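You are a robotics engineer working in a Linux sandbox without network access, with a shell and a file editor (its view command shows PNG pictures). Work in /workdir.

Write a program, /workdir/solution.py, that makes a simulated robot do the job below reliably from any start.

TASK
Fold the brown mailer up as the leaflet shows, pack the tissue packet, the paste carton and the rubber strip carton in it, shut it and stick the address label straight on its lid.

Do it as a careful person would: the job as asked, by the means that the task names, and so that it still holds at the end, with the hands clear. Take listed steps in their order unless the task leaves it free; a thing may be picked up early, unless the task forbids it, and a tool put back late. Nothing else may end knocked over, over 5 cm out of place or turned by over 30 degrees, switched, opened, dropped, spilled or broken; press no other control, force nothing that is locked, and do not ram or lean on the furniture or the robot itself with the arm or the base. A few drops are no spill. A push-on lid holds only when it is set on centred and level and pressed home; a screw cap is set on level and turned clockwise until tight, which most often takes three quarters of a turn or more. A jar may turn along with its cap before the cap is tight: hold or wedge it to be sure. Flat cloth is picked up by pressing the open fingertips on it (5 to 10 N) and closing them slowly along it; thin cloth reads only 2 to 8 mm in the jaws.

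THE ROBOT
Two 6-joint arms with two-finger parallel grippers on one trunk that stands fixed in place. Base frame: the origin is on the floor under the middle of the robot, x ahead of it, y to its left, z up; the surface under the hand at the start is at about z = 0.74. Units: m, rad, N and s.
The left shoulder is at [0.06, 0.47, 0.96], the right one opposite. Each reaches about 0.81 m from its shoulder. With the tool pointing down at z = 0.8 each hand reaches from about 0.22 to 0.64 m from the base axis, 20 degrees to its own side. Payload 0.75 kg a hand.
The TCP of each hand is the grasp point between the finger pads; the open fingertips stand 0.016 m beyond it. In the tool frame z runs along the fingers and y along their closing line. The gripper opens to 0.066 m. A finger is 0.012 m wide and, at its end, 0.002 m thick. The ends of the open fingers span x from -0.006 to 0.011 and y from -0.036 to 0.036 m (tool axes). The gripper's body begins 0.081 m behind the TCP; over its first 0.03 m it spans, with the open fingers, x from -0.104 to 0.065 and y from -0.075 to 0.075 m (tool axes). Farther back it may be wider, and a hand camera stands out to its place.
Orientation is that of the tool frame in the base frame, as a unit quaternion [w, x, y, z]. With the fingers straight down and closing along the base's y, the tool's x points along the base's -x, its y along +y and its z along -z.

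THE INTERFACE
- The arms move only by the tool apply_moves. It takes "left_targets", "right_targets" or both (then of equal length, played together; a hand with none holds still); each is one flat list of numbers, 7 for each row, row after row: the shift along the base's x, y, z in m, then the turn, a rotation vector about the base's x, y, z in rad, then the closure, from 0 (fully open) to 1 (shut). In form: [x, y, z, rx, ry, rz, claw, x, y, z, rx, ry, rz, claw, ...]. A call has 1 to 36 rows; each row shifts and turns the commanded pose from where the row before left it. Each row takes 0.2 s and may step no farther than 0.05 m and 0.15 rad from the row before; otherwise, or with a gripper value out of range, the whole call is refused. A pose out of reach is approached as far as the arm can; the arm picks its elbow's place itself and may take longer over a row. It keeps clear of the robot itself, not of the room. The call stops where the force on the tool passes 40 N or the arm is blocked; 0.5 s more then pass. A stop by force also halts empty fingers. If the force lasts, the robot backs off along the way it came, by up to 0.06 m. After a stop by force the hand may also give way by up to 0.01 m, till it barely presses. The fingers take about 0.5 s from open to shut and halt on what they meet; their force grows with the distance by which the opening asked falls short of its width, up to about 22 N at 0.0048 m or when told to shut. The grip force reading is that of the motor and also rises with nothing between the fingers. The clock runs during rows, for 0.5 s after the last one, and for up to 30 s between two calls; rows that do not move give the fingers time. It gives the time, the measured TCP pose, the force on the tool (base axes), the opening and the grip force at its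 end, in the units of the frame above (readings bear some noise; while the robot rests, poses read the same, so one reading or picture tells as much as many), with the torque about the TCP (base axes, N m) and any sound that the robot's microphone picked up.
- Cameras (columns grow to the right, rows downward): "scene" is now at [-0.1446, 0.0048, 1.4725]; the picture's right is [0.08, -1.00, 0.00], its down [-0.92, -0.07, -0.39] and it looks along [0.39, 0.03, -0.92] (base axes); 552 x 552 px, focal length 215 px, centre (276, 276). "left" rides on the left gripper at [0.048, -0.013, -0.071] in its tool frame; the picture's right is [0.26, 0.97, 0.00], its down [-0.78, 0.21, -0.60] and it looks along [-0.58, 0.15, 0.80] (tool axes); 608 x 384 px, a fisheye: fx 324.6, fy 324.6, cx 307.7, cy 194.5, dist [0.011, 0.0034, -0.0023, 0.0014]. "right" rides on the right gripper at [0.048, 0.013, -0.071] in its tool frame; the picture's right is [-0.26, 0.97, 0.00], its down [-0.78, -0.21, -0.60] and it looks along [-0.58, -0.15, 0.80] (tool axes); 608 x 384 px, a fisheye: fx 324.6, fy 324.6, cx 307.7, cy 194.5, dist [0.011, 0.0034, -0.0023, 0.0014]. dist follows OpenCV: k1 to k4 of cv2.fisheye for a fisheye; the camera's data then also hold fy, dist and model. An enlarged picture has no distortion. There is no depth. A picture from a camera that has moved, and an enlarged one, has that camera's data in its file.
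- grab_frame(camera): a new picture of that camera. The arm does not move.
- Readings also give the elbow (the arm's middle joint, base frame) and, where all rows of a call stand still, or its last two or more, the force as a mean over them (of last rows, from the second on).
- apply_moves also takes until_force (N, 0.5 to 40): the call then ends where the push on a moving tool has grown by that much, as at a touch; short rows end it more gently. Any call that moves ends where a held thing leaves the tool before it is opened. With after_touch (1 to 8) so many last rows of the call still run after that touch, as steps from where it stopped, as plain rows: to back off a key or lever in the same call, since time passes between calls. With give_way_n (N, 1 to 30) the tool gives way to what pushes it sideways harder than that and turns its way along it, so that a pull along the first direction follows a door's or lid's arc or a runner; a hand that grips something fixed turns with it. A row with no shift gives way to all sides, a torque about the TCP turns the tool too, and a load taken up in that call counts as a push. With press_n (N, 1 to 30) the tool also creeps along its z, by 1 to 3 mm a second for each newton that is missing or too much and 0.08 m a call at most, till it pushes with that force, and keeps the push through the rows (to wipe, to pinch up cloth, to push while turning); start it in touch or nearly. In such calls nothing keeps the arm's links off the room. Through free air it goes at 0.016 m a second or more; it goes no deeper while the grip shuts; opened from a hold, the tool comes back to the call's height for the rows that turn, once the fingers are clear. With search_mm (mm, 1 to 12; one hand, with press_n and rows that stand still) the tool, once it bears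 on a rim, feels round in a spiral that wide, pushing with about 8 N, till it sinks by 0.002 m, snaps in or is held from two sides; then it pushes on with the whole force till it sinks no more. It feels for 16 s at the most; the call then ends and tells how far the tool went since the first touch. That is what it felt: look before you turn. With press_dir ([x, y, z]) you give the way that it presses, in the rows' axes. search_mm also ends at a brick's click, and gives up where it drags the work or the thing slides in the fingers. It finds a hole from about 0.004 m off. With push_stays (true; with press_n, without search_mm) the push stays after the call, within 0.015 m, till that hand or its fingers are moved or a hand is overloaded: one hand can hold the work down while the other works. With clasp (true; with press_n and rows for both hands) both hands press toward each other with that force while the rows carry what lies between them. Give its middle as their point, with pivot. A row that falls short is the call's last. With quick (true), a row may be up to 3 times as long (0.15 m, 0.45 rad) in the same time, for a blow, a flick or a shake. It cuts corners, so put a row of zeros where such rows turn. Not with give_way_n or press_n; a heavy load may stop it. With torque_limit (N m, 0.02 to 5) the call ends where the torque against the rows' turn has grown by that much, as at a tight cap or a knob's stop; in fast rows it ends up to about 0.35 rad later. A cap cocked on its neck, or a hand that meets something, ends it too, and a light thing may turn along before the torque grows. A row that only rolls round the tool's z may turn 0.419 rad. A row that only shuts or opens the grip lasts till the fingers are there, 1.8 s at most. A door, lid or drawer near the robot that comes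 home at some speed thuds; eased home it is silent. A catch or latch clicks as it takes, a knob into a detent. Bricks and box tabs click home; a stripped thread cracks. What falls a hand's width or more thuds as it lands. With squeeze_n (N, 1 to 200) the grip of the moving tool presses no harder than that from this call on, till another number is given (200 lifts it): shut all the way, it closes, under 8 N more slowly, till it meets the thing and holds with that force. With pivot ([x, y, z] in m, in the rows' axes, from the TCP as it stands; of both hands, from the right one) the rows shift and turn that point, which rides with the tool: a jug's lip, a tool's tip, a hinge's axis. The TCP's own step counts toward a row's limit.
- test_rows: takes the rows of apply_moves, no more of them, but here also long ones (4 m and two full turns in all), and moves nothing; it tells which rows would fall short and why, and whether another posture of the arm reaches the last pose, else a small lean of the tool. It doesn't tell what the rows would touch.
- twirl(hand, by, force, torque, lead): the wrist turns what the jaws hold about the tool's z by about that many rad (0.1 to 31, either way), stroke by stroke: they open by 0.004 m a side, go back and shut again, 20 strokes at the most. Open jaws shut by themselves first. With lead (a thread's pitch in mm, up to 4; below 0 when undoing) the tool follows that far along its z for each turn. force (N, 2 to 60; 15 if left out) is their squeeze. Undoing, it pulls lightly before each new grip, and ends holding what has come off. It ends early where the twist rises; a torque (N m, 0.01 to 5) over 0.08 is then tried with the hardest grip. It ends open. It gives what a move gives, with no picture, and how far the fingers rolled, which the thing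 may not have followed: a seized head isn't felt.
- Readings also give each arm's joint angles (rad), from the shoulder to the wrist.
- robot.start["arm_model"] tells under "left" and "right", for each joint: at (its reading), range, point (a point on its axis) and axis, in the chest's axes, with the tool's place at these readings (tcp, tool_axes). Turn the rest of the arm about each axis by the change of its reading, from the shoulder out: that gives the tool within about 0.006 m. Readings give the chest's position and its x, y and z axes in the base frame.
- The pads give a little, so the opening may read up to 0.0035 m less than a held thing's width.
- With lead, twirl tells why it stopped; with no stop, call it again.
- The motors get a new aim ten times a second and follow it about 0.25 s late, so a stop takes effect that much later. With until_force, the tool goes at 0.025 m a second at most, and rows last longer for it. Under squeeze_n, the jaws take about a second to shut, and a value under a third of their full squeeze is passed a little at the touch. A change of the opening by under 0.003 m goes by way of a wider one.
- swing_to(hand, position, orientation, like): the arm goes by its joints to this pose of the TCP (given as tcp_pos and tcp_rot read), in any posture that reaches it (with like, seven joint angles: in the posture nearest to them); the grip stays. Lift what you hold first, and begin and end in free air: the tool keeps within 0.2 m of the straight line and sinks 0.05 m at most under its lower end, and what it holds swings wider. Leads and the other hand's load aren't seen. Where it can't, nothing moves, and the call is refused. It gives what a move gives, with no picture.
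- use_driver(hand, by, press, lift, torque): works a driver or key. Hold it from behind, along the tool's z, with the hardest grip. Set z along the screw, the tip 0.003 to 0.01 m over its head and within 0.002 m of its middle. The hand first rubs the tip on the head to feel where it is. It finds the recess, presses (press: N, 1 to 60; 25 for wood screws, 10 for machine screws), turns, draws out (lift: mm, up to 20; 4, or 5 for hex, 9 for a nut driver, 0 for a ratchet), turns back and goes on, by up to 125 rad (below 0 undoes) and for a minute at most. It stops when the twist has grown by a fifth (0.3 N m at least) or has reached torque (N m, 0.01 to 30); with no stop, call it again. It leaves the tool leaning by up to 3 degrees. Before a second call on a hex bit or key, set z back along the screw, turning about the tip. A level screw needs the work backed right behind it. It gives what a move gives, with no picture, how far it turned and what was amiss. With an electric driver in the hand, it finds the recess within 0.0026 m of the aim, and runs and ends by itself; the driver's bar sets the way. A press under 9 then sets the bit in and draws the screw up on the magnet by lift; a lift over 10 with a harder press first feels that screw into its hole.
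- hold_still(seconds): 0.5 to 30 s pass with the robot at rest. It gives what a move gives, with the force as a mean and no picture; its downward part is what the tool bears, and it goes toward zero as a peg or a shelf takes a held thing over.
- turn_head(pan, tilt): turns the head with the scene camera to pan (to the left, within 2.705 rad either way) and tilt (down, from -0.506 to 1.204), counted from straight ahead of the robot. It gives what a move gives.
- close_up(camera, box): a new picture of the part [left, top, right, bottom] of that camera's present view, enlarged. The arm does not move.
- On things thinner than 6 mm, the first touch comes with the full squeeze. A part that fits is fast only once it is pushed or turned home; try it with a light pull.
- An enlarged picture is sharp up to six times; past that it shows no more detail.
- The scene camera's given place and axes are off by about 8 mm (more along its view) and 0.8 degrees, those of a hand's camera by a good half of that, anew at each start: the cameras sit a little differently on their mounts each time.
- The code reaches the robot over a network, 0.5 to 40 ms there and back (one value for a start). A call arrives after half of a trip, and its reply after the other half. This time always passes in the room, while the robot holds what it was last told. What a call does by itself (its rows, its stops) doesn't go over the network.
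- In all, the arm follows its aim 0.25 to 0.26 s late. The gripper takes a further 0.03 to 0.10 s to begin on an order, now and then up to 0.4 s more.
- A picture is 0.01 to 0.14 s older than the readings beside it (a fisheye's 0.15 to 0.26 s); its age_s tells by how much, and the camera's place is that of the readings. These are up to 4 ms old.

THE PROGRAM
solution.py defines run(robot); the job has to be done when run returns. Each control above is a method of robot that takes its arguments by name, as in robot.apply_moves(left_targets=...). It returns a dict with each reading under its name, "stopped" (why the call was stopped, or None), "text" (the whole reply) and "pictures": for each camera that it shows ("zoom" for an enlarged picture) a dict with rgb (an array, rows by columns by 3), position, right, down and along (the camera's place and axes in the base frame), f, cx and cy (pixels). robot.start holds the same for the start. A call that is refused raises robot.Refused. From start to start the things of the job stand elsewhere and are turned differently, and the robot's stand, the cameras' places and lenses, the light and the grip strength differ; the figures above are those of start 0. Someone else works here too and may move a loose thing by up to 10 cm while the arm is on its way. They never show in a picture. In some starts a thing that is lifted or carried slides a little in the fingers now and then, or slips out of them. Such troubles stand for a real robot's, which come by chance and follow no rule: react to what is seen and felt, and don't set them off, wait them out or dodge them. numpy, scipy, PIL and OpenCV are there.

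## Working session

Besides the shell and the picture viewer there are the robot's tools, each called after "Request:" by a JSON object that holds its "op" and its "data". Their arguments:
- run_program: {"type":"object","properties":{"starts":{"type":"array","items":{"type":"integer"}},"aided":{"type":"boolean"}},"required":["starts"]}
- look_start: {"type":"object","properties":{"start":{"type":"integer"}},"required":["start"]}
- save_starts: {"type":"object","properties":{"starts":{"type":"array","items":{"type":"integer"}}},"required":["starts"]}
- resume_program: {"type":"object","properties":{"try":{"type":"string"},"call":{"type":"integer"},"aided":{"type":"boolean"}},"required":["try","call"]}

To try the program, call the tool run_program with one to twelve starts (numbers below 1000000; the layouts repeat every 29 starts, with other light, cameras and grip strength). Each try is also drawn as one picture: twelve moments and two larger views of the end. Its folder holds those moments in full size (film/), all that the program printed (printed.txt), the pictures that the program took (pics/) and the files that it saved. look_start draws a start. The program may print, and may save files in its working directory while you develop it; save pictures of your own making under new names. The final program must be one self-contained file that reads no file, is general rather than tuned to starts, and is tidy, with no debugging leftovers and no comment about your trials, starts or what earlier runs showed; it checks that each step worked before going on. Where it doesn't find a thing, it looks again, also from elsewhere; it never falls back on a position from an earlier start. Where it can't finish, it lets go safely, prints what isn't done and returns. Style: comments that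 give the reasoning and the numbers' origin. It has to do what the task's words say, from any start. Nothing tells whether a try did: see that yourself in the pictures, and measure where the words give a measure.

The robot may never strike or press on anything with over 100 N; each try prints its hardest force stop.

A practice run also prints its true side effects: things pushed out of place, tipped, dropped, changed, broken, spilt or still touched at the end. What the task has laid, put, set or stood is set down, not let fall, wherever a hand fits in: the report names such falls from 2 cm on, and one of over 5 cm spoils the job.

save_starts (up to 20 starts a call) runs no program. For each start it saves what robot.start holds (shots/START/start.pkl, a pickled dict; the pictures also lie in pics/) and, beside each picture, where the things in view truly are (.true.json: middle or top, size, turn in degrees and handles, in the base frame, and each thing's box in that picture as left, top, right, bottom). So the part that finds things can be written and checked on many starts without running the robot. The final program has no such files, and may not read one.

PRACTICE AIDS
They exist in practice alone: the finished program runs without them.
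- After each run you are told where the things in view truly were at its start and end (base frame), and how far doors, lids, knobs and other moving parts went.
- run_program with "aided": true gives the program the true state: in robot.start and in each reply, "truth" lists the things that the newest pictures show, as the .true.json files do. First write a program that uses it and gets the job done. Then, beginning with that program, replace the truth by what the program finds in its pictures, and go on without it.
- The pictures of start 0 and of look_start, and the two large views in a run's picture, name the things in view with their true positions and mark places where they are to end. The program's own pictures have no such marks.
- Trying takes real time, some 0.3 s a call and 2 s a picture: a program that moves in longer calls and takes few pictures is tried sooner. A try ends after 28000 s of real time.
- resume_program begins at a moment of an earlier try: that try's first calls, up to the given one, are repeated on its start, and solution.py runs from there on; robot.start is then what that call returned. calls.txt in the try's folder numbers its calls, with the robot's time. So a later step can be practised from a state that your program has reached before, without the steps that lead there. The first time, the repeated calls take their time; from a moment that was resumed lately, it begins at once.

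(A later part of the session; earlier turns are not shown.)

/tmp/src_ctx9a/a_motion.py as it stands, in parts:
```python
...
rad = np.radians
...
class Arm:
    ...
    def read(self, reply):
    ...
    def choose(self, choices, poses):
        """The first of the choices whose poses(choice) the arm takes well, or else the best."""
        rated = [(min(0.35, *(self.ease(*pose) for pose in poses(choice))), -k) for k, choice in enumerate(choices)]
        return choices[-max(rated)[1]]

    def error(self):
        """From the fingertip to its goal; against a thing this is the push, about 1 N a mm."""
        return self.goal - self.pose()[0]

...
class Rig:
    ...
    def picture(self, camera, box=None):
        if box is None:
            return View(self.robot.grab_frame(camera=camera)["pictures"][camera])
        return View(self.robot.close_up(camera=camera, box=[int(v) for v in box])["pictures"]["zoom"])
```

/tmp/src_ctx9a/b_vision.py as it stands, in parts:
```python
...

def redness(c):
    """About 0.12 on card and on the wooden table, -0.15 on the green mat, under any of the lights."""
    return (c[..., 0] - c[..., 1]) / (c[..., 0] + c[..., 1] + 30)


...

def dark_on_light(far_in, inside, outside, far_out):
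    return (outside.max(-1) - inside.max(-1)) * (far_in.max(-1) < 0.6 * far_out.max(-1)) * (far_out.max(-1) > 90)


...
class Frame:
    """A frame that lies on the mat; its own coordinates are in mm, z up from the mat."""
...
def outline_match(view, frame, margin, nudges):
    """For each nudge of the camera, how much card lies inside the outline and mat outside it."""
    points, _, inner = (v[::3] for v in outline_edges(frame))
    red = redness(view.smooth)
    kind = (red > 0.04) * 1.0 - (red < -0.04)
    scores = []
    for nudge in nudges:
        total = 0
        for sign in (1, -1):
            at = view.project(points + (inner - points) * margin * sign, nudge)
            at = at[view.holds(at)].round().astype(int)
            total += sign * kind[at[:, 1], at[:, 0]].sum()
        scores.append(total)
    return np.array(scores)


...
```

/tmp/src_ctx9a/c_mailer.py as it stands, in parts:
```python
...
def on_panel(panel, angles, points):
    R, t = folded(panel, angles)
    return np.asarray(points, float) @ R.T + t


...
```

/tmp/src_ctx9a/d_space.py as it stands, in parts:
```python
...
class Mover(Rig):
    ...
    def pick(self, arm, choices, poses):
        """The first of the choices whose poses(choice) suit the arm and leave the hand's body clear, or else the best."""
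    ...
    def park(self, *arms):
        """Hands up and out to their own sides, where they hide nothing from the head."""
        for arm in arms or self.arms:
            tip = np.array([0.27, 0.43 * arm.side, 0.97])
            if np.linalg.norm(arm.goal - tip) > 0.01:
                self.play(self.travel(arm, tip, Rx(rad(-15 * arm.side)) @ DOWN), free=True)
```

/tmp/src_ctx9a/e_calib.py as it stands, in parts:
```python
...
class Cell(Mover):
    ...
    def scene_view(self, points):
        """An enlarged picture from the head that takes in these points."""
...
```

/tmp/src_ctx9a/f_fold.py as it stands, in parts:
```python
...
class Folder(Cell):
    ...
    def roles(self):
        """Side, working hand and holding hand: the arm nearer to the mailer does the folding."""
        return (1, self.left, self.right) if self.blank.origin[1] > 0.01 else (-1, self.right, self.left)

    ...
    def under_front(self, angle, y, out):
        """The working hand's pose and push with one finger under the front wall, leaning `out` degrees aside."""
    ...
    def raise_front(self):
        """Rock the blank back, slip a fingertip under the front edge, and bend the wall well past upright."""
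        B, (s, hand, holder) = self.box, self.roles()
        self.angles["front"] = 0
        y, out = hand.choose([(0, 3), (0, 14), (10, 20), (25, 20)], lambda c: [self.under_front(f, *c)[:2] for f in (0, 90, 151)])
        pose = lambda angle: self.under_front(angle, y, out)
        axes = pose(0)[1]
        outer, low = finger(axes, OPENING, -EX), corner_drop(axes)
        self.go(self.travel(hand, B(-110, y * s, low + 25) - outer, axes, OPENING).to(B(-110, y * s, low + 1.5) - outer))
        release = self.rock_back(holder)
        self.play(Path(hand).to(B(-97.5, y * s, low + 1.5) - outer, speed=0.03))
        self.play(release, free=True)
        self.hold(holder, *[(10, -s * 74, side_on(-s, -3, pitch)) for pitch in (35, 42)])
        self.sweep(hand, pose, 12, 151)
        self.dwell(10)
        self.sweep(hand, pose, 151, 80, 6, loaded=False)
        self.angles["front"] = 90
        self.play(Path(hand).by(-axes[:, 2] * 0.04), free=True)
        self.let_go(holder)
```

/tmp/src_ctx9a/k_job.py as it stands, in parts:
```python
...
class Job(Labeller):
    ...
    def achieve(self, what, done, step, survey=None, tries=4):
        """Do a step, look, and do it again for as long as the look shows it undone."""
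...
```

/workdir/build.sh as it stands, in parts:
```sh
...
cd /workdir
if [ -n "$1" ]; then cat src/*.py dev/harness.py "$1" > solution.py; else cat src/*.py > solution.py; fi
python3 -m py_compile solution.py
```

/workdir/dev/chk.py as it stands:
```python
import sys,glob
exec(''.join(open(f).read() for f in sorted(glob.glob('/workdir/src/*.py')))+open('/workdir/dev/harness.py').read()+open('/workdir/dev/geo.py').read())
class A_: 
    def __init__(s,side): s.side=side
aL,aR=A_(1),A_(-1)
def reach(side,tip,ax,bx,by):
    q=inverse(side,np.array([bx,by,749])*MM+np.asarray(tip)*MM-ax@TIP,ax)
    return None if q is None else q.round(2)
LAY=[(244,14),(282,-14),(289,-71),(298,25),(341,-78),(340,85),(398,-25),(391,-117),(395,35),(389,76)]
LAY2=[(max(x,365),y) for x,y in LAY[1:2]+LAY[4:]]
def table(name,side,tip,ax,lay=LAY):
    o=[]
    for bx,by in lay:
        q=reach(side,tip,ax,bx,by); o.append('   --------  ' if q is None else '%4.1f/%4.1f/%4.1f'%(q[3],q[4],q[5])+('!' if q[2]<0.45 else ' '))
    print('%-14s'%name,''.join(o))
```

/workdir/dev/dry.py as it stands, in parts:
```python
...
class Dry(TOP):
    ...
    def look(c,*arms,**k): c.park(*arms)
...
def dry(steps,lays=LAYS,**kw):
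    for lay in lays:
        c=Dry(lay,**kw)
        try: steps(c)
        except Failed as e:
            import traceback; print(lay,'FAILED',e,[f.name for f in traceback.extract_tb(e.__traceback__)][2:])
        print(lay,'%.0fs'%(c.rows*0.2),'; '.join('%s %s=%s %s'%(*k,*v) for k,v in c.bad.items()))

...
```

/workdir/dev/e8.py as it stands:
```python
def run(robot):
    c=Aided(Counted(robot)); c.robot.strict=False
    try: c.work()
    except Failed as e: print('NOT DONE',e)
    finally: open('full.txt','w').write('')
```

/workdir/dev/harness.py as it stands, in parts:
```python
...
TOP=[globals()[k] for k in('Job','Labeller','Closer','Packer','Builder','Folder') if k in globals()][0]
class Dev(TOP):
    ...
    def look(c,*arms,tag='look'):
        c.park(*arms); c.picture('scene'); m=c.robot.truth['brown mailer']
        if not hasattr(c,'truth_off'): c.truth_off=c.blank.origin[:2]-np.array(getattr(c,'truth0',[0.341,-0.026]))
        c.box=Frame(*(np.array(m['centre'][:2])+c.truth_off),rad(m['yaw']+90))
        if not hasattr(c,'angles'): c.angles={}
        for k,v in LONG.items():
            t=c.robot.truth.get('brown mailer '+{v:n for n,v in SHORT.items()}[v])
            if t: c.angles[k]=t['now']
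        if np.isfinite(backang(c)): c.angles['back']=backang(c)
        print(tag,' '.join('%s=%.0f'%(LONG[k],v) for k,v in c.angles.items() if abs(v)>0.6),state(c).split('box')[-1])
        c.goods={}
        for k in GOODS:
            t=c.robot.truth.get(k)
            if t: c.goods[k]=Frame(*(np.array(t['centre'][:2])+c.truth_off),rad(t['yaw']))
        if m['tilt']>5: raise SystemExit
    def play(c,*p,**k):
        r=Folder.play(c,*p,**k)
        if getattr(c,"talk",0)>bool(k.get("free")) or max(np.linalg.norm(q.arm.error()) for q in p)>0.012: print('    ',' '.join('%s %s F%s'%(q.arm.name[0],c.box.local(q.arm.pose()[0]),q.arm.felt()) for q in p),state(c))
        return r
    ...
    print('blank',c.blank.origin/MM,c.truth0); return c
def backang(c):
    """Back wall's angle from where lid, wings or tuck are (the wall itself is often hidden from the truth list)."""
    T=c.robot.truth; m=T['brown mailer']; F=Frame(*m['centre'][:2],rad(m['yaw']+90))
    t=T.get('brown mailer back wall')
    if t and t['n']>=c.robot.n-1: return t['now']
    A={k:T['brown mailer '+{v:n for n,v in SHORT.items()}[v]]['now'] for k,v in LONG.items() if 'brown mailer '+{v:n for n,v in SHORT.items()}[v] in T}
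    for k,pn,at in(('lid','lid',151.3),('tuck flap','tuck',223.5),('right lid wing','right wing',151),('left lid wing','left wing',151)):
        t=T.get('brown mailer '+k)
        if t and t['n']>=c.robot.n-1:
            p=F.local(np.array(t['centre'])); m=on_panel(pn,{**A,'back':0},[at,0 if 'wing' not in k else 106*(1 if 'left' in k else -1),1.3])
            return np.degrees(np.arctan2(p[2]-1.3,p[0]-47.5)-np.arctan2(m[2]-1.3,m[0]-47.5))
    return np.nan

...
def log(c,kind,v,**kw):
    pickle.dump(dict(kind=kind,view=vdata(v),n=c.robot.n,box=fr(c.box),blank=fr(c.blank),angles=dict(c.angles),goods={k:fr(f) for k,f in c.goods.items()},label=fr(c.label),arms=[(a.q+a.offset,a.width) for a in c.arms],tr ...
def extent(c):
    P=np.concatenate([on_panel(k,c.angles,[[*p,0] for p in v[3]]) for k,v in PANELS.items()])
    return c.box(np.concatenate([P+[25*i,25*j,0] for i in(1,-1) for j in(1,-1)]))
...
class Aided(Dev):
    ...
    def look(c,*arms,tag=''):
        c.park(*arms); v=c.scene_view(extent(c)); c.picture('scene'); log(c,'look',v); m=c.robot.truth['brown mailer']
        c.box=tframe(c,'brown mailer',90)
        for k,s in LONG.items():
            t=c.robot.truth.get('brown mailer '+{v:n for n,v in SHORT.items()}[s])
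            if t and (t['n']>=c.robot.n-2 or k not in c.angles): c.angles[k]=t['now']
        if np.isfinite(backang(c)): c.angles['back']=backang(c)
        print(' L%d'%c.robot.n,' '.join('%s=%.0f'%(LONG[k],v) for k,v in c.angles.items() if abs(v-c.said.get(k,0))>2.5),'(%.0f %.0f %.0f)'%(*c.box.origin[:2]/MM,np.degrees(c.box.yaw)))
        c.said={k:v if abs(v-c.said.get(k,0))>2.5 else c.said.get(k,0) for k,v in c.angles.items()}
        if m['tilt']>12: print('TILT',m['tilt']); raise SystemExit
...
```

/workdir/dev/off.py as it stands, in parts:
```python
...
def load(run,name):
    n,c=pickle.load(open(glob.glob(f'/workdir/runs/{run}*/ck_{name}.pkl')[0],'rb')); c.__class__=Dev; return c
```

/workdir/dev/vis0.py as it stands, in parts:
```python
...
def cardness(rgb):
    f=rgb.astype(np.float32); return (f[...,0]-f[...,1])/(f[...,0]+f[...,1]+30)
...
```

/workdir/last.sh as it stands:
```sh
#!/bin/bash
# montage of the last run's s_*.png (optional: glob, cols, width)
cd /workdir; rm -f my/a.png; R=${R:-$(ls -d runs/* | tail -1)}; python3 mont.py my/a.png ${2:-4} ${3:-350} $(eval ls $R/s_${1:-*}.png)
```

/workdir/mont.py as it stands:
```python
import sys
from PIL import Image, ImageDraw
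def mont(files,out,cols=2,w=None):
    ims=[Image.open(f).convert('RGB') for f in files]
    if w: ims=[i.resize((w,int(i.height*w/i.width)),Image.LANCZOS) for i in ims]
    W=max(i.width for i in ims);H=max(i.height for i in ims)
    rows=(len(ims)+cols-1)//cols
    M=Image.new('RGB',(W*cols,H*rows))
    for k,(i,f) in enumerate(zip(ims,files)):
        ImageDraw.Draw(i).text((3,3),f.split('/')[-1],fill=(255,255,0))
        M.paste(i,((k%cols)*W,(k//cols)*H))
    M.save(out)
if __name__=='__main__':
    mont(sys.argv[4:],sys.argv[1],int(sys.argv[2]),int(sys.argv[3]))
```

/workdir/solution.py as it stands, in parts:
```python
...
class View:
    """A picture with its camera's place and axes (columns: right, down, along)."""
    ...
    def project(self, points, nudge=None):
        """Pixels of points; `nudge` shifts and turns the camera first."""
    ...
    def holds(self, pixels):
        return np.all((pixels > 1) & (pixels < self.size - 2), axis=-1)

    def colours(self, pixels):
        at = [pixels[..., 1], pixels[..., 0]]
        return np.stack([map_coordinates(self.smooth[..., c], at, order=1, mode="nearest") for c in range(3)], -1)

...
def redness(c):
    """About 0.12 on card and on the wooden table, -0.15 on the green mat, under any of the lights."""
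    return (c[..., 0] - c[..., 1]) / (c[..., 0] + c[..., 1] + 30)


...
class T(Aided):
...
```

Request:
{"op": "resume_program", "data": {"try": "077_start27", "call": 106, "aided": true}}

```text
start 27: the program ran to its end; ended at 271 s after 36 calls; force stops 0; side effects: none; picture: runs/078_start27/film.png
truly, at the start (base frame, m): brown mailer middle [0.389, 0.076, 0.75], turned -90.0 degrees; tissue packet middle [0.604, 0.388, 0.757], turned 16.0 degrees; brown mailer inside top [0.393, 0.076, 0.752], turned -90.0 degrees; paste carton middle [0.347, 0.349, 0.758], turned 10.0 degrees; rubber strip carton middle [0.355, 0.432, 0.757], turned 22.0 degrees; address label middle [0.464, -0.243, 0.824], turned -90.0 degrees; brown mailer right front ear middle [0.315, -0.035, 0.75], turned to -0.0 degrees (shut 90.0, open 0.0); brown mailer right outer wall middle [0.39, -0.046, 0.75], turned to 0.0 degrees (shut 90.0, open 0.0); brown mailer right wall top middle [0.391, -0.079, 0.75], turned to -0.0 degrees (shut 90.0, open 0.0); brown mailer right inner wall middle [0.391, -0.11, 0.75], turned to -0.0 degrees (shut 90.0, open 0.0); brown mailer right back ear middle [0.465, -0.034, 0.75], turned to 0.0 degrees (shut 90.0, open 0.0); brown mailer front wall middle [0.313, 0.076, 0.75], turned to 0.0 degrees (shut 90.0, open 0.0); brown mailer left inner wall middle [0.388, 0.263, 0.75], turned to -0.0 degrees (shut 90.0, open 0.0); brown mailer back wall middle [0.466, 0.077, 0.75], turned to -0.0 degrees (shut 90.0, open 0.0); packing board middle [0.461, 0.077, 0.744], turned -90.0 degrees; brown mailer left wall top middle [0.388, 0.231, 0.75], turned to -0.0 degrees (shut 90.0, open 0.0)
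truly, at the end (base frame, m): brown mailer middle [0.394, 0.077, 0.75], turned -90.0 degrees; tissue packet middle [0.604, 0.388, 0.757], turned 16.0 degrees; brown mailer inside top [0.398, 0.077, 0.752], turned -90.0 degrees; paste carton middle [0.381, 0.357, 0.758], turned 0.0 degrees; rubber strip carton middle [0.355, 0.432, 0.757], turned 22.0 degrees; address label middle [0.464, -0.243, 0.824], turned -90.0 degrees; brown mailer right outer wall middle [0.394, -0.046, 0.751], turned to 0.7 degrees (shut 90.0, open 0.0); brown mailer right back ear middle [0.45, -0.034, 0.777], turned to -1.2 degrees (shut 90.0, open 0.0); brown mailer right wall top middle [0.394, -0.078, 0.751], turned to -0.0 degrees (shut 90.0, open 0.0); brown mailer right inner wall middle [0.394, -0.11, 0.752], turned to -0.0 degrees (shut 90.0, open 0.0); brown mailer right lid wing middle [0.469, -0.026, 0.851], turned to 1.1 degrees (shut 90.0, open 0.0); brown mailer right front ear middle [0.319, -0.034, 0.751], turned to 1.2 degrees (shut 90.0, open 0.0); brown mailer front wall middle [0.318, 0.077, 0.751], turned to 0.0 degrees (shut 90.0, open 0.0); brown mailer back wall middle [0.45, 0.077, 0.779], turned to 74.1 degrees (shut 90.0, open 0.0); brown mailer lid middle [0.47, 0.077, 0.851], turned to 0.6 degrees (shut 90.0, open 0.0); packing board middle [0.461, 0.077, 0.744], turned -90.0 degrees
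truly, parts that move: brown mailer right front ear turns from 90 (shut) to 0 (open) degrees: -0 at the start, -0 to 1.3 on the way, 1.2 at the end; brown mailer right outer wall turns from 90 (shut) to 0 (open) degrees: 0 at the start, 0 to 0.7 on the way, 0.7 at the end; brown mailer right wall top turns from 90 (shut) to 0 (open) degrees: -0 at the start, -0 to -0 on the way, -0 at the end; brown mailer right inner wall turns from 90 (shut) to 0 (open) degrees: -0 at the start, -0 to -0 on the way, -0 at the end; brown mailer right back ear turns from 90 (shut) to 0 (open) degrees: 0 at the start, -1.2 to 0.2 on the way, -1.2 at the end; brown mailer front wall turns from 90 (shut) to 0 (open) degrees: 0 at the start, 0 to 1.6 on the way, 0 at the end; brown mailer left inner wall turns from 90 (shut) to 0 (open) degrees: -0 at the start, -0 to -0 on the way, -0 at the end; brown mailer back wall turns from 90 (shut) to 0 (open) degrees: -0 at the start, -0 to 143 on the way, 74.1 at the end
108 l [-114.7    1.5   -4.1] F[-1.9  4.   5.5] B=84 box[-8.   4.4  1. ] yaw0 tilt0
110 l [-109.9    1.     3.8] F[ 1.4 -1.4 -0.5] box[-8.   4.4  1. ] yaw0 tilt0
112 l [-109.8   -0.8    3.1] F[-2.   1.7 -0.1] box[-8.   4.4  1. ] yaw0 tilt0
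114 r [ 34.8 -63.7 115. ] F[-0.5  1.8  0.1] box[-8.   4.4  1. ] yaw0 tilt0
116 r [ 29.6 -59.9 116.9] F[-1.  -1.8  0.6] box[-8.   4.4  1. ] yaw0 tilt0
118 r [ 33.4 -60.4 118.8] F[-1.6 -1.4  0.8] box[-8.   4.4  1. ] yaw0 tilt0
120 r [ 94.5 -57.  109.5] F[ 2.2  1.4 -1.5] B=74 box[-6.   4.4  9. ] yaw1 tilt9
122 l [-97.3  -1.2   2.4] F[ 0.8 -0.1  0.1] box[-6.   4.4  9. ] yaw1 tilt9
124 r [ 55.4 -58.7 117.3] F[ 1.9  1.2 -0.2] box[-6.   4.4  7. ] yaw1 tilt7
126 r [ 12.6 -74.4  13.5] F[-1.  -0.2 -0.9] box[-6.   4.4  7. ] yaw1 tilt7
128 r [  8.9 -74.6  11. ] F[0.2 0.2 0.2] box[-6.   4.4  7. ] yaw1 tilt6
130 r [  9.3 -74.1  11.8] F[0.4 0.4 0.2] F=2 box[-6.   4.4  6. ] yaw1 tilt6
132 r [ 10.9 -73.2   6.1] F[-3.  -4.6 -9.6] F=0 box[-5.   5.4  1. ] yaw0 tilt0
135 l [-7.8  7.  18.1] F[ 0.9 -1.4 -0.9] box[-5.   5.4  1. ] yaw0 tilt0
138 l [-57.1   1.6  47.8] F[ 1.2 -1.9 -0.9] box[-5.   5.4  1. ] yaw0 tilt0
140 l [-73.1   1.1  83.1] F[ 0.2 -0.1 -0. ] box[-5.   5.4  1. ] yaw0 tilt0
142 r [  11.4 -105.1   28.7] F[-0.7 -2.1  1.4] box[-5.   5.4  1. ] yaw0 tilt0
```

```bash
cd /workdir && ls runs/078_start27/ && ./last.sh '{06,07,08,11,12,13}_h' 3 560
```

```text
calls.txt
film
film.png
pics
printed.txt
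s_00_h.png
s_01_h.png
s_02_h.png
s_03_h.png
s_04_h.png
s_05_h.png
s_06_h.png
s_07_h.png
s_08_h.png
s_09_h.png
s_10_h.png
s_11_h.png
s_12_h.png
s_13_h.png
s_14_h.png
s_15_h.png
s_16_h.png
solution.py
```

View /workdir/my/a.png

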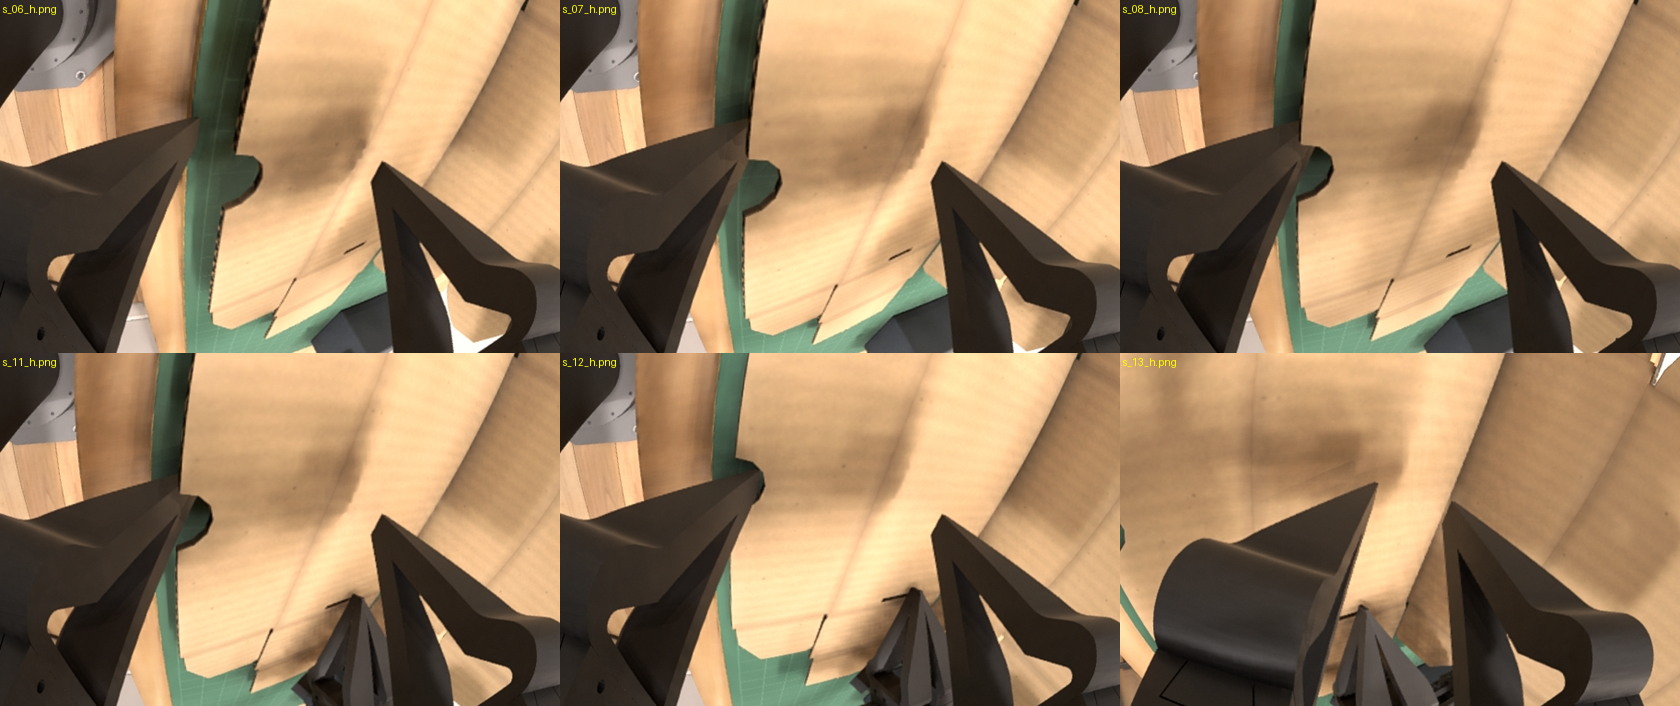

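```bash
cd /workdir && for f in runs/05[4-9]*/solution.py runs/06[0-7]*/solution.py; do echo -n "$f: "; grep -h -A4 "def raise_front" $f | grep -h "choose\|pick" | cut -c1-140; echo; done | grep -v '^$' | uniq -f1; grep -n "def under_front" -A10 runs/059*/solution.py | head -30; cat dev/dry.py; cat /tmp/p5.py | head -60; ls /tmp/p*.py
```

```text
runs/054_start13/solution.py:         y, out = hand.choose([(0, 3), (0, 14), (10, 20), (25, 20)], lambda c: [self.under_front(f, *c)[:2] for f in (0, 90, 151)])
1067:    def under_front(self, angle, y, out):
1068-        """The working hand's pose and push with one finger under the front wall, leaning `out` degrees aside."""
1069-        B, s, gap = self.box, self.roles()[0], np.interp(angle, [90, 140], [OPENING, 0.025])
1070-        axes = B.axes @ Ry(rad(-np.interp(angle, [60, 146], [24, 33]))) @ leaning(s, out, 0, -90)
1071-        R, t = folded("front", {"front": angle})
1072-        # At first the pad bears the wall's edge 10 mm from its tip; later the tip bears on the wall.
1073-        tip = B(R @ [-93.6, y * s, -2] + t) if angle > 60 else B(R @ [-104.6, y * s, 0] + t + [5, 0, -9])
1074-        way = B.axes @ (R @ EZ + EX * np.interp(angle, [20, 70], [0.8, 0]))
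1075-        return tip - finger(axes, gap, -EX), axes, gap, way * np.clip((angle - self.angles["front"]) / 5, 0, 3.5 + angle / 100)
1076-
1077-    def rock_back(self, arm):
"""Dev only: kinematic dry run of the steps over layouts; reports reach, keep-out and clearance of fixed things / other hand."""
exec(open('/workdir/dev/chk.py').read())
import inspect, collections
LAYS={0:(244,14),7:(282,-14),17:(289,-71),18:(298,25),1:(341,-78),10:(340,85),13:(341,-26),2:(398,-25),14:(391,-117),23:(395,35),27:(389,76)}
class NoRobot:
    def __getattr__(s,k): return lambda **kw:None
def fake_arm(name):
    a=Arm.__new__(Arm); a.name=name; a.side=1 if name=='left' else -1; a.offset=np.zeros(6); a.gap=a.width=0.066
    a.q=inverse(a.side,np.array([0.27,0.43*a.side,0.97])-(Rx(rad(-15*a.side))@DOWN)@TIP,Rx(rad(-15*a.side))@DOWN); a.let_be(); a.mount=nominal_mount(a.side); return a
class Dry(TOP):
    def __init__(c,lay,x=None,yaw=0):
        c.robot=NoRobot(); c.left,c.right=c.arms=fake_arm('left'),fake_arm('right'); c.angles={}; c.lay=lay; c.stopped=None
        X,Y=LAYS[lay]; c.blank=Frame(X*MM,Y*MM); c.box=Frame(max(X,x or 0)*MM,Y*MM,rad(yaw)); c.bad={}; c.rows=0
        c.fixed={k:v for k,v in room(X).items() if k!='mat'}
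        c.foot={0:360,7:295,17:300}.get(lay,275); c.leaflet=Frame((X+c.foot)*MM,Y*MM)
        c.fixed['leaf']=_pts(np.array([[x+0.25*z,y,z] for x in(c.foot,c.foot+60) for y in(-330,330) for z in(-9,300)],float),999)
    def take(c,r): pass
    def settle(c,*a,**k): return True
    def look(c,*arms,**k): c.park(*arms)
    def note(c,key,val,txt=''):
        f=[x for x in inspect.stack(0) if x.function not in('note','play','go','arc','sweep','hold','let_go','<module>','park','dry','<lambda>','look')]
        key=(f[0].function+':%d'%f[0].lineno if f else '?',key)
        if key not in c.bad or val<c.bad[key][0]: c.bad[key]=(val,txt)
    def play(c,*paths,free=False,**o):
        n=max(len(p) for p in paths); c.rows+=n+5.5*(1+n//34)
        for p in paths: p.wait(n-len(p))
        for k in range(n):
            for p in paths:
                a=p.arm; tip,ax,gap,push=p[k]; q=a.joints(tip,ax,a.q)
                if q is None: c.note(a.name[0]+' REACH',-1,str(c.box.local(tip))); continue
                a.q=q; a.gap=a.width=gap; a.let_be(); a.push=push
                e=a.ease(tip,ax)
                if e<0.33: c.note(a.name[0]+' ease',round(e,2),'q'+str(q)+' x%.0f'%(min([1]+[b[0] for b in tip+(BULK-TIP)@ax.T if b[2]<0.9])/MM))
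            if k%3==0 or k==n-1:
                H=[hand_at(a.side,c.blank.local(a.goal),a.goal_axes,round(a.gap/MM/6)*6) for a in c.arms]
                for p in paths:
                    h=H[p.arm is c.right]
                    bx=box_at({LONG[m]:v for m,v in c.angles.items()}); hb=hand_at(p.arm.side,c.box.local(p.arm.goal),c.box.axes.T@p.arm.goal_axes,round(p.arm.gap/MM/6)*6)
                    for s in (near({m:v for m,v in hb.items() if m[0]!='f'},bx,4),near(h,c.fixed,6),near(h,H[p.arm is c.left],8),near({m:v for m,v in h.items() if m[0]!='f'},{'mat':MATB},6)):
                        if s: w=s.split()[0]; c.note(p.arm.name[0]+' '+w.split(':')[0],int(w.split(':')[1]))
        return True
MATB=_pts(_box((-400,400),(-600,600),(-50,0)),999)
def dry(steps,lays=LAYS,**kw):
    for lay in lays:
        c=Dry(lay,**kw)
        try: steps(c)
        except Failed as e:
            import traceback; print(lay,'FAILED',e,[f.name for f in traceback.extract_tb(e.__traceback__)][2:])
        print(lay,'%.0fs'%(c.rows*0.2),'; '.join('%s %s=%s %s'%(*k,*v) for k,v in c.bad.items()))

def lay_goods(c,lay):
    import json
    T={}
    for f in glob.glob(f'/workdir/shots/{lay}/pics/*.true.json'):
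        d=json.load(open(f))
        for t in (d if isinstance(d,list) else d['things']): T[t['name']]=t
    c.goods={k:Frame(*T[k]['centre'][:2],rad(T[k]['yaw'])) for k in GOODS}
def built(c):
    c.angles.update({'front':89,'back':84,**{f'{a} {b}':90 for a in('left','right') for b in('front ear','back ear','outer','top','inner')}})
    c.box=Frame(0.395,c.blank.origin[1]+np.clip(0.06-c.blank.origin[1],0,0.045))
exec(open('/workdir/dev/dry.py').read())
def steps(c):
    c.crease_wing(); c.raise_back(); c.look(); c.raise_front(); c.look()
dry(steps)
/tmp/p1.py
/tmp/p10.py
/tmp/p2.py
/tmp/p3.py
/tmp/p4.py
/tmp/p5.py
/tmp/p6.py
/tmp/p7.py
/tmp/p8.py
/tmp/p9.py
/tmp/pnp.py
```

```bash
cd /workdir && python3 - <<'EOF'
import re
p='src/f_fold.py'; s=open(p).read()
s=s.replace('''        y, out = hand.choose([(0, 3), (0, 14), (10, 20), (25, 20)], lambda c: [self.under_front(f, *c)[:2] for f in (0, 90, 151)])''','''        # The wall has a thumb notch, 26 mm wide, at its middle.
        y, out = self.pick(hand, [(y, out) for y in (26, -26) for out in (14, 3, 20, 26)], lambda c: [self.under_front(f, *c) for f in (0, 90, 151)])''')
s=s.replace("B(-97.5, y * s, low + 1.5)","B(-95.5, y * s, low + 1.5)")
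open(p,'w').write(s)
EOF
cat > /tmp/p5.py <<'EOF'
exec(open('/workdir/dev/dry.py').read())
Dry.goods={}; Dry.label=None; Dry.carried=None
_u=Dry.under_front
def steps(c):
    c.box=Frame(max(c.box.origin[0],0.385),c.box.origin[1],rad(YAW*c.roles()[0])); c.angles['back']=83
    c.raise_front(); c.look()
for YAW in (0,6): dry(steps)
EOF
./build.sh; python3 /tmp/p5.py; ls runs/077_start15/pics; python3 mont.py my/a.png 3 500 runs/077_start15/pics/*scene.png runs/077_start15/pics/*zoom*.png
```

```text
0 58s rock_back:1109 r ease=0.32 q[ 0.9  0.5  1.6 -0.9  0.3  1.1] x1000; raise_front:1125 r ease=0.32 q[ 0.9  0.5  1.6 -0.9  0.3  1.1] x1000
7 56s rock_back:1109 l ease=0.32 q[-0.9  0.5  1.6  0.9  0.3 -1.1] x1000; raise_front:1125 l ease=0.32 q[-0.9  0.5  1.6  0.9  0.3 -1.1] x1000
17 56s 
18 57s 
1 55s 
10 58s 
13 56s 
2 56s 
14 56s 
23 56s 
27 56s 
0 56s rock_back:1108 r ease=0.28 q[ 0.8  0.4  1.9  2.2  0.3 -2.3] x1000; rock_back:1109 r ease=0.28 q[ 0.8  0.4  1.9  2.1  0.3 -2.3] x1000; raise_front:1125 r ease=0.29 q[ 0.7  0.5  1.8  1.9  0.3 -2.1] x1000
7 54s rock_back:1108 l ease=0.28 q[-0.8  0.4  1.9 -2.2  0.3  2.3] x1000; rock_back:1109 l ease=0.28 q[-0.8  0.4  1.9 -2.1  0.3  2.3] x1000; raise_front:1125 l ease=0.29 q[-0.7  0.5  1.8 -1.9  0.3  2.1] x1000
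17 55s 
18 57s rock_back:1108 r ease=0.29 q[ 1.   0.5  1.8 -1.   0.3  1.2] x1000; rock_back:1109 r ease=0.28 q[ 0.9  0.5  1.7 -0.9  0.3  1.1] x1000; raise_front:1125 r ease=0.28 q[ 0.9  0.6  1.6 -0.7  0.3  0.8] x1000
1 55s 
10 57s 
13 56s rock_back:1108 l ease=0.29 q[-1.   0.5  1.8  1.   0.3 -1.2] x1000; rock_back:1109 l ease=0.28 q[-0.9  0.5  1.6  0.7  0.3 -0.9] x1000; raise_front:1125 l ease=0.28 q[-0.9  0.6  1.6  0.7  0.3 -0.8] x1000
2 55s rock_back:1108 l ease=0.28 q[-0.9  0.5  1.7  0.9  0.3 -1.1] x1000; rock_back:1109 l ease=0.28 q[-0.9  0.5  1.7  0.9  0.3 -1. ] x1000; raise_front:1125 l ease=0.28 q[-0.9  0.6  1.5  0.6  0.3 -0.8] x1000; raise_front:1126 l ease=0.33 q[-0.9  0.5  1.6  0.6  0.3 -0.7] x1000
14 55s 
23 57s rock_back:1108 r ease=0.3 q[ 1.   0.5  1.7 -0.9  0.3  1.1] x1000; rock_back:1109 r ease=0.3 q[ 0.9  0.5  1.7 -0.8  0.3  1. ] x1000; raise_front:1125 r ease=0.3 q[ 0.9  0.6  1.5 -0.6  0.3  0.8] x1000
27 57s 
000_left.json
000_left.png
000_right.json
000_right.png
000_scene.json
000_scene.png
003_scene.json
003_scene.png
004_zoom.json
004_zoom.png
005_zoom.json
005_zoom.png
```

View /workdir/my/a.png

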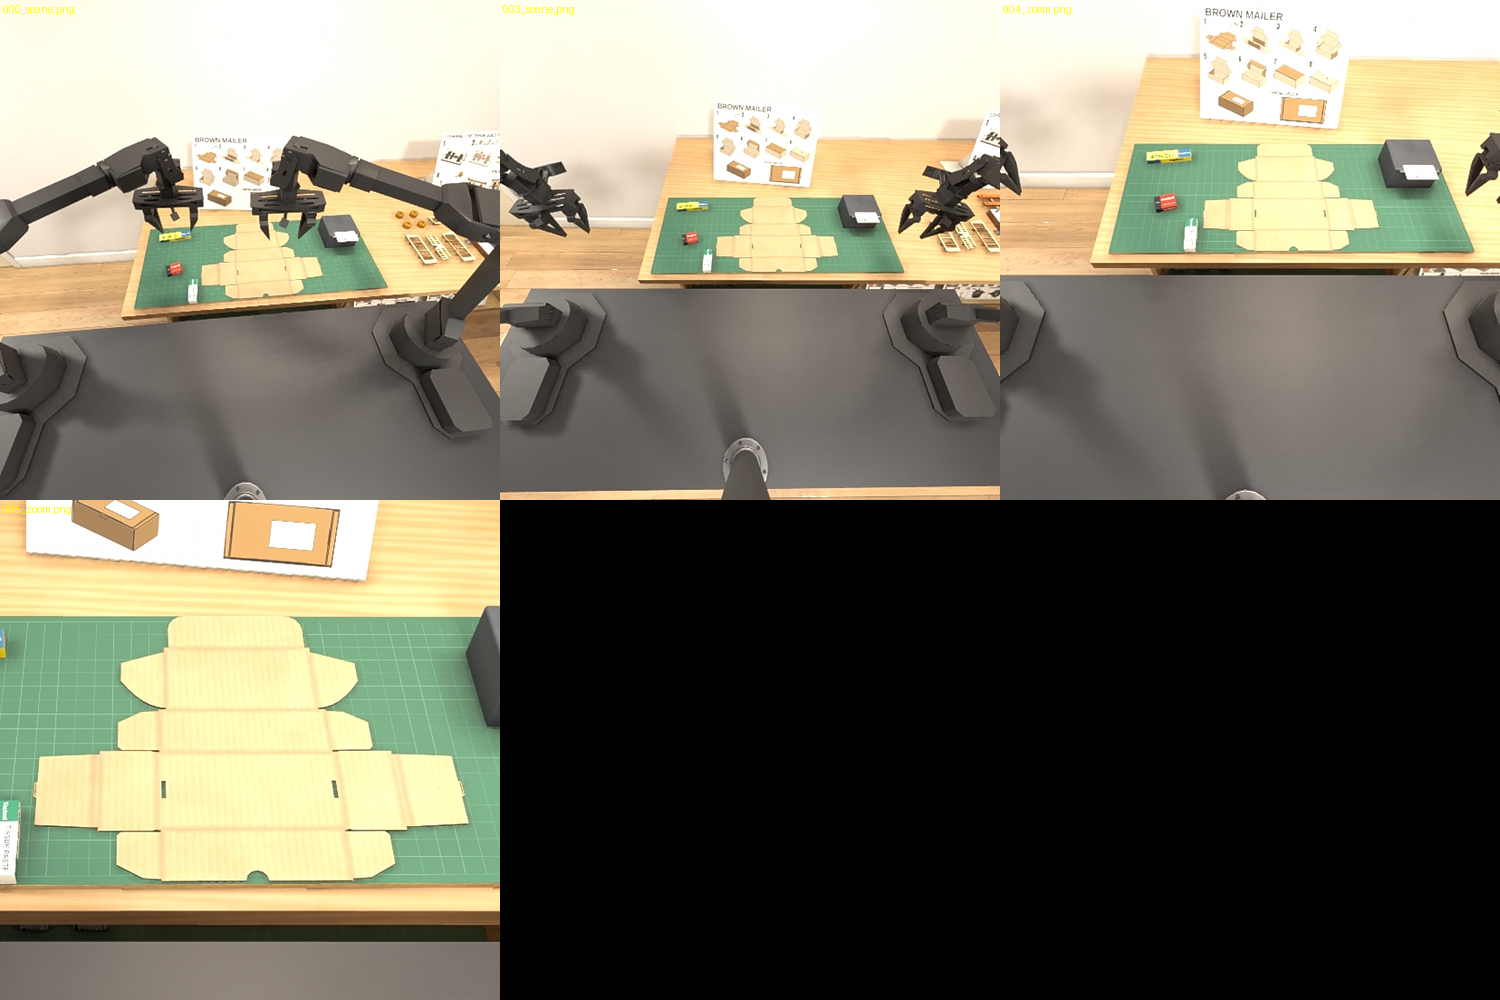

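```bash
cd /workdir && ls shots | wc -l && ls shots/15 shots/15/pics && cat > /tmp/col.py <<'EOF'
exec(open('/workdir/solution.py').read())
import pickle,glob,json
np.set_printoptions(precision=2,suppress=True,linewidth=200)
for d in sorted(glob.glob('/workdir/shots/*'),key=lambda d:int(d.split('/')[-1])):
    st=pickle.load(open(d+'/start.pkl','rb')); T={}
    for f in glob.glob(d+'/pics/*.true.json'):
        j=json.load(open(f))
        for t in (j if isinstance(j,list) else j['things']): T[t['name']]=t
    F=Frame(*T['brown mailer']['centre'][:2]); out=d.split('/')[-1]
    for cam in ('scene','left','right'):
        v=View(st['pictures'][cam]); P=F([[x,y,0] for x in range(-100,250,6) for y in range(-420,420,6)]); at=v.project(P); ok=v.holds(at)
        c=v.colours(at[ok]); c=c[c.max(1)>70]
        if len(c)<200: out+=' | -'; continue
        r=redness(c); mat=c[r<-0.01]; card=c[(r>0.02)&(c[:,2]<0.9*c[:,0])]
        f=lambda c:np.median(c,0).round().astype(int) if len(c)>30 else '-'
        out+=' | %s %s'%(f(mat),f(card))
    print(out)
EOF
python3 /tmp/col.py
```

```text
29
shots/15:
pics
start.pkl

shots/15/pics:
000_left.json
000_left.png
000_left.true.json
000_right.json
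000_right.png
000_right.true.json
000_scene.json
000_scene.png
000_scene.true.json
0 | [ 77 100  77] [165 128  94] | [ 94 126 100] [243 189 140] | [ 83 108  82] [204 154 109]
1 | [ 95 130 106] [243 197 151] | [ 92 130 107] [233 196 151] | [ 96 132 107] [236 191 145]
2 | [ 86 123  99] [205 168 126] | [ 74 105  82] [195 156 114] | [ 85 121  96] [200 164 123]
3 | [ 86 121  96] [220 181 134] | [ 82 118  93] [229 194 145] | [ 84 119  94] [202 162 120]
4 | [ 81 109  81] [207 164 114] | [ 90 120  86] [254 206 142] | [ 98 130  94] [246 190 128]
5 | [ 93 126  98] [220 175 127] | [ 97 138 110] [242 207 157] | [110 160 129] [246 212 161]
6 | [ 84 118 100] [216 182 141] | [ 82 114  89] [222 176 128] | [ 64 100  85] [167 144 113]
7 | [ 74 106  82] [181 149 105] | [ 86 119  90] [233 186 131] | [ 81 118  94] [200 170 124]
8 | [ 76 109  88] [193 157 119] | [104 154 130] [254 218 170] | [ 98 151 127] [247 219 173]
9 | [ 86 122 108] [216 187 152] | [102 151 128] [255 236 190] | [117 156 125] [254 219 166]
10 | [ 83 111  83] [205 159 111] | [ 94 132 100] [242 195 139] | [100 129  92] [219 165 113]
11 | [ 79 112  88] [200 163 120] | [ 95 137 109] [237 196 147] | [113 156 126] [254 211 159]
12 | [ 80 113  91] [214 175 133] | [ 91 136 113] [243 213 168] | [ 94 127 100] [233 184 137]
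13 | [72 99 76] [187 148 106] | [ 95 128  99] [227 190 141] | [110 147 113] [242 200 146]
14 | [ 93 119  89] [225 168 117] | [ 94 116  85] [234 168 116] | [100 132  99] [235 183 131]
15 | [115 162 124] [254 230 168] | [100 136 104] [243 208 154] | [121 161 123] [254 227 168]
16 | [ 91 126  98] [228 183 134] | [ 92 129 100] [235 196 144] | [109 149 115] [255 211 154]
17 | [ 84 121  93] [214 176 127] | [ 95 136 107] [249 207 152] | [ 89 127  99] [227 185 135]
18 | [67 94 76] [176 141 105] | [ 79 107  83] [201 156 114] | [ 81 107  82] [212 160 114]
19 | [ 93 134 111] [241 205 156] | [ 79 130 111] [225 211 170] | [ 99 144 117] [237 200 154]
20 | [ 87 120  92] [216 173 124] | [ 90 123  92] [232 189 134] | [ 99 135 104] [235 189 137]
21 | [ 82 118  97] [205 173 130] | [102 147 121] [252 218 170] | [ 97 140 112] [230 196 149]
22 | [ 83 115  91] [217 174 129] | [67 98 78] [178 151 115] | [108 154 123] [254 212 159]
23 | [ 81 119 102] [212 179 142] | [ 89 133 114] [234 201 161] | [ 94 137 116] [218 184 144]
24 | [100 144 112] [229 195 144] | [105 142 109] [233 200 147] | [107 142 108] [234 188 136]
25 | [ 89 120  92] [229 180 129] | [106 144 111] [254 222 163] | [100 138 107] [248 199 146]
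26 | [75 97 73] [190 146 101] | [ 97 124  93] [249 194 139] | [ 86 124  97] [218 182 132]
27 | [ 77 107  85] [191 154 113] | [115 161 128] [255 230 172] | [ 98 135 108] [228 183 138]
28 | [ 77 113  95] [188 160 123] | [100 141 116] [244 202 155] | [101 140 111] [225 180 135]
```

```bash
cd /workdir && python3 - <<'EOF'
p='src/b_vision.py'; s=open(p).read()
a=s.index('def redness'); b=s.index('def dark_on_light')
s=s[:a]+'''def cardness(c):
    """1 on card and wood, -1 on the green mat, 0 on grey things, from deep shade to glare."""
    r, g, b = np.moveaxis(c, -1, 0)
    return ((r > g - 2) & (r > 1.15 * b + 15)) * 1.0 - (g > 1.12 * r + 3)


def card_on_mat(far_in, inside, outside, far_out):
    return (inside[..., 0] - outside[..., 0]) * (cardness(far_in) > 0) * (cardness(far_out) < 0)


'''+s[b:]
s=s.replace('''    red = redness(view.smooth)
    kind = (red > 0.04) * 1.0 - (red < -0.04)
''','''    kind = cardness(view.smooth)
''')
open(p,'w').write(s)
p='dev/harness.py'; s=open(p).read()
s=s.replace('''c.park(*arms); v=c.scene_view(extent(c)); c.picture('scene'); log(c,'look',v); m=c.robot.truth['brown mailer']
''','''c.park(*arms); v=c.scene_view(extent(c)); n0=c.robot.n; c.picture('scene')
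        stale=lambda k:c.robot.truth.get('brown mailer '+k,{'n':0})['n']<n0
        if stale('front wall'): c.scene_view(c.box([[-100,20,0],[-50,-20,50]]))
        if stale('lid') or stale('tuck flap'): c.scene_view(c.box(on_panel('lid',c.angles,[[170,20,0],[215,-20,0]])))
        log(c,'look',v,n0=n0); m=c.robot.truth['brown mailer']
''')
s=s.replace("t['n']>=c.robot.n-2 or k not in c.angles","t['n']>=n0 or k not in c.angles")
s=s.replace("if np.isfinite(backang(c)): c.angles['back']=backang(c)\n        print(' L%d'","if stale('back wall') and np.isfinite(backang(c,n0)): c.angles['back']=backang(c,n0)\n        print(' L%d'")
s=s.replace("def backang(c):","def backang(c,n0=None):").replace("""    T=c.robot.truth; m=T['brown mailer']; F=Frame(*m['centre'][:2],rad(m['yaw']+90))
    t=T.get('brown mailer back wall')
    if t and t['n']>=c.robot.n-1""","""    T=c.robot.truth; m=T['brown mailer']; F=Frame(*m['centre'][:2],rad(m['yaw']+90)); n0=n0 or c.robot.n-1
    t=T.get('brown mailer back wall')
    if t and t['n']>=n0""").replace("        if t and t['n']>=c.robot.n-1:\n            p=F.local","        if t and t['n']>=n0:\n            p=F.local")
# quieter, and end at the second failure of a step
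s=s.replace("""max(np.linalg.norm(q.arm.error()) for q in p)>0.012: print""","""max(np.linalg.norm(q.arm.error()) for q in p)>0.018: print""")
s+='''    def achieve(c,what,done,step,survey=None,tries=4): return TOP.achieve(c,what,done,step,survey,tries-2)
'''
open(p,'w').write(s)
EOF
grep -n redness src/*.py; ./build.sh dev/e8.py
```

```text
(no output)
```

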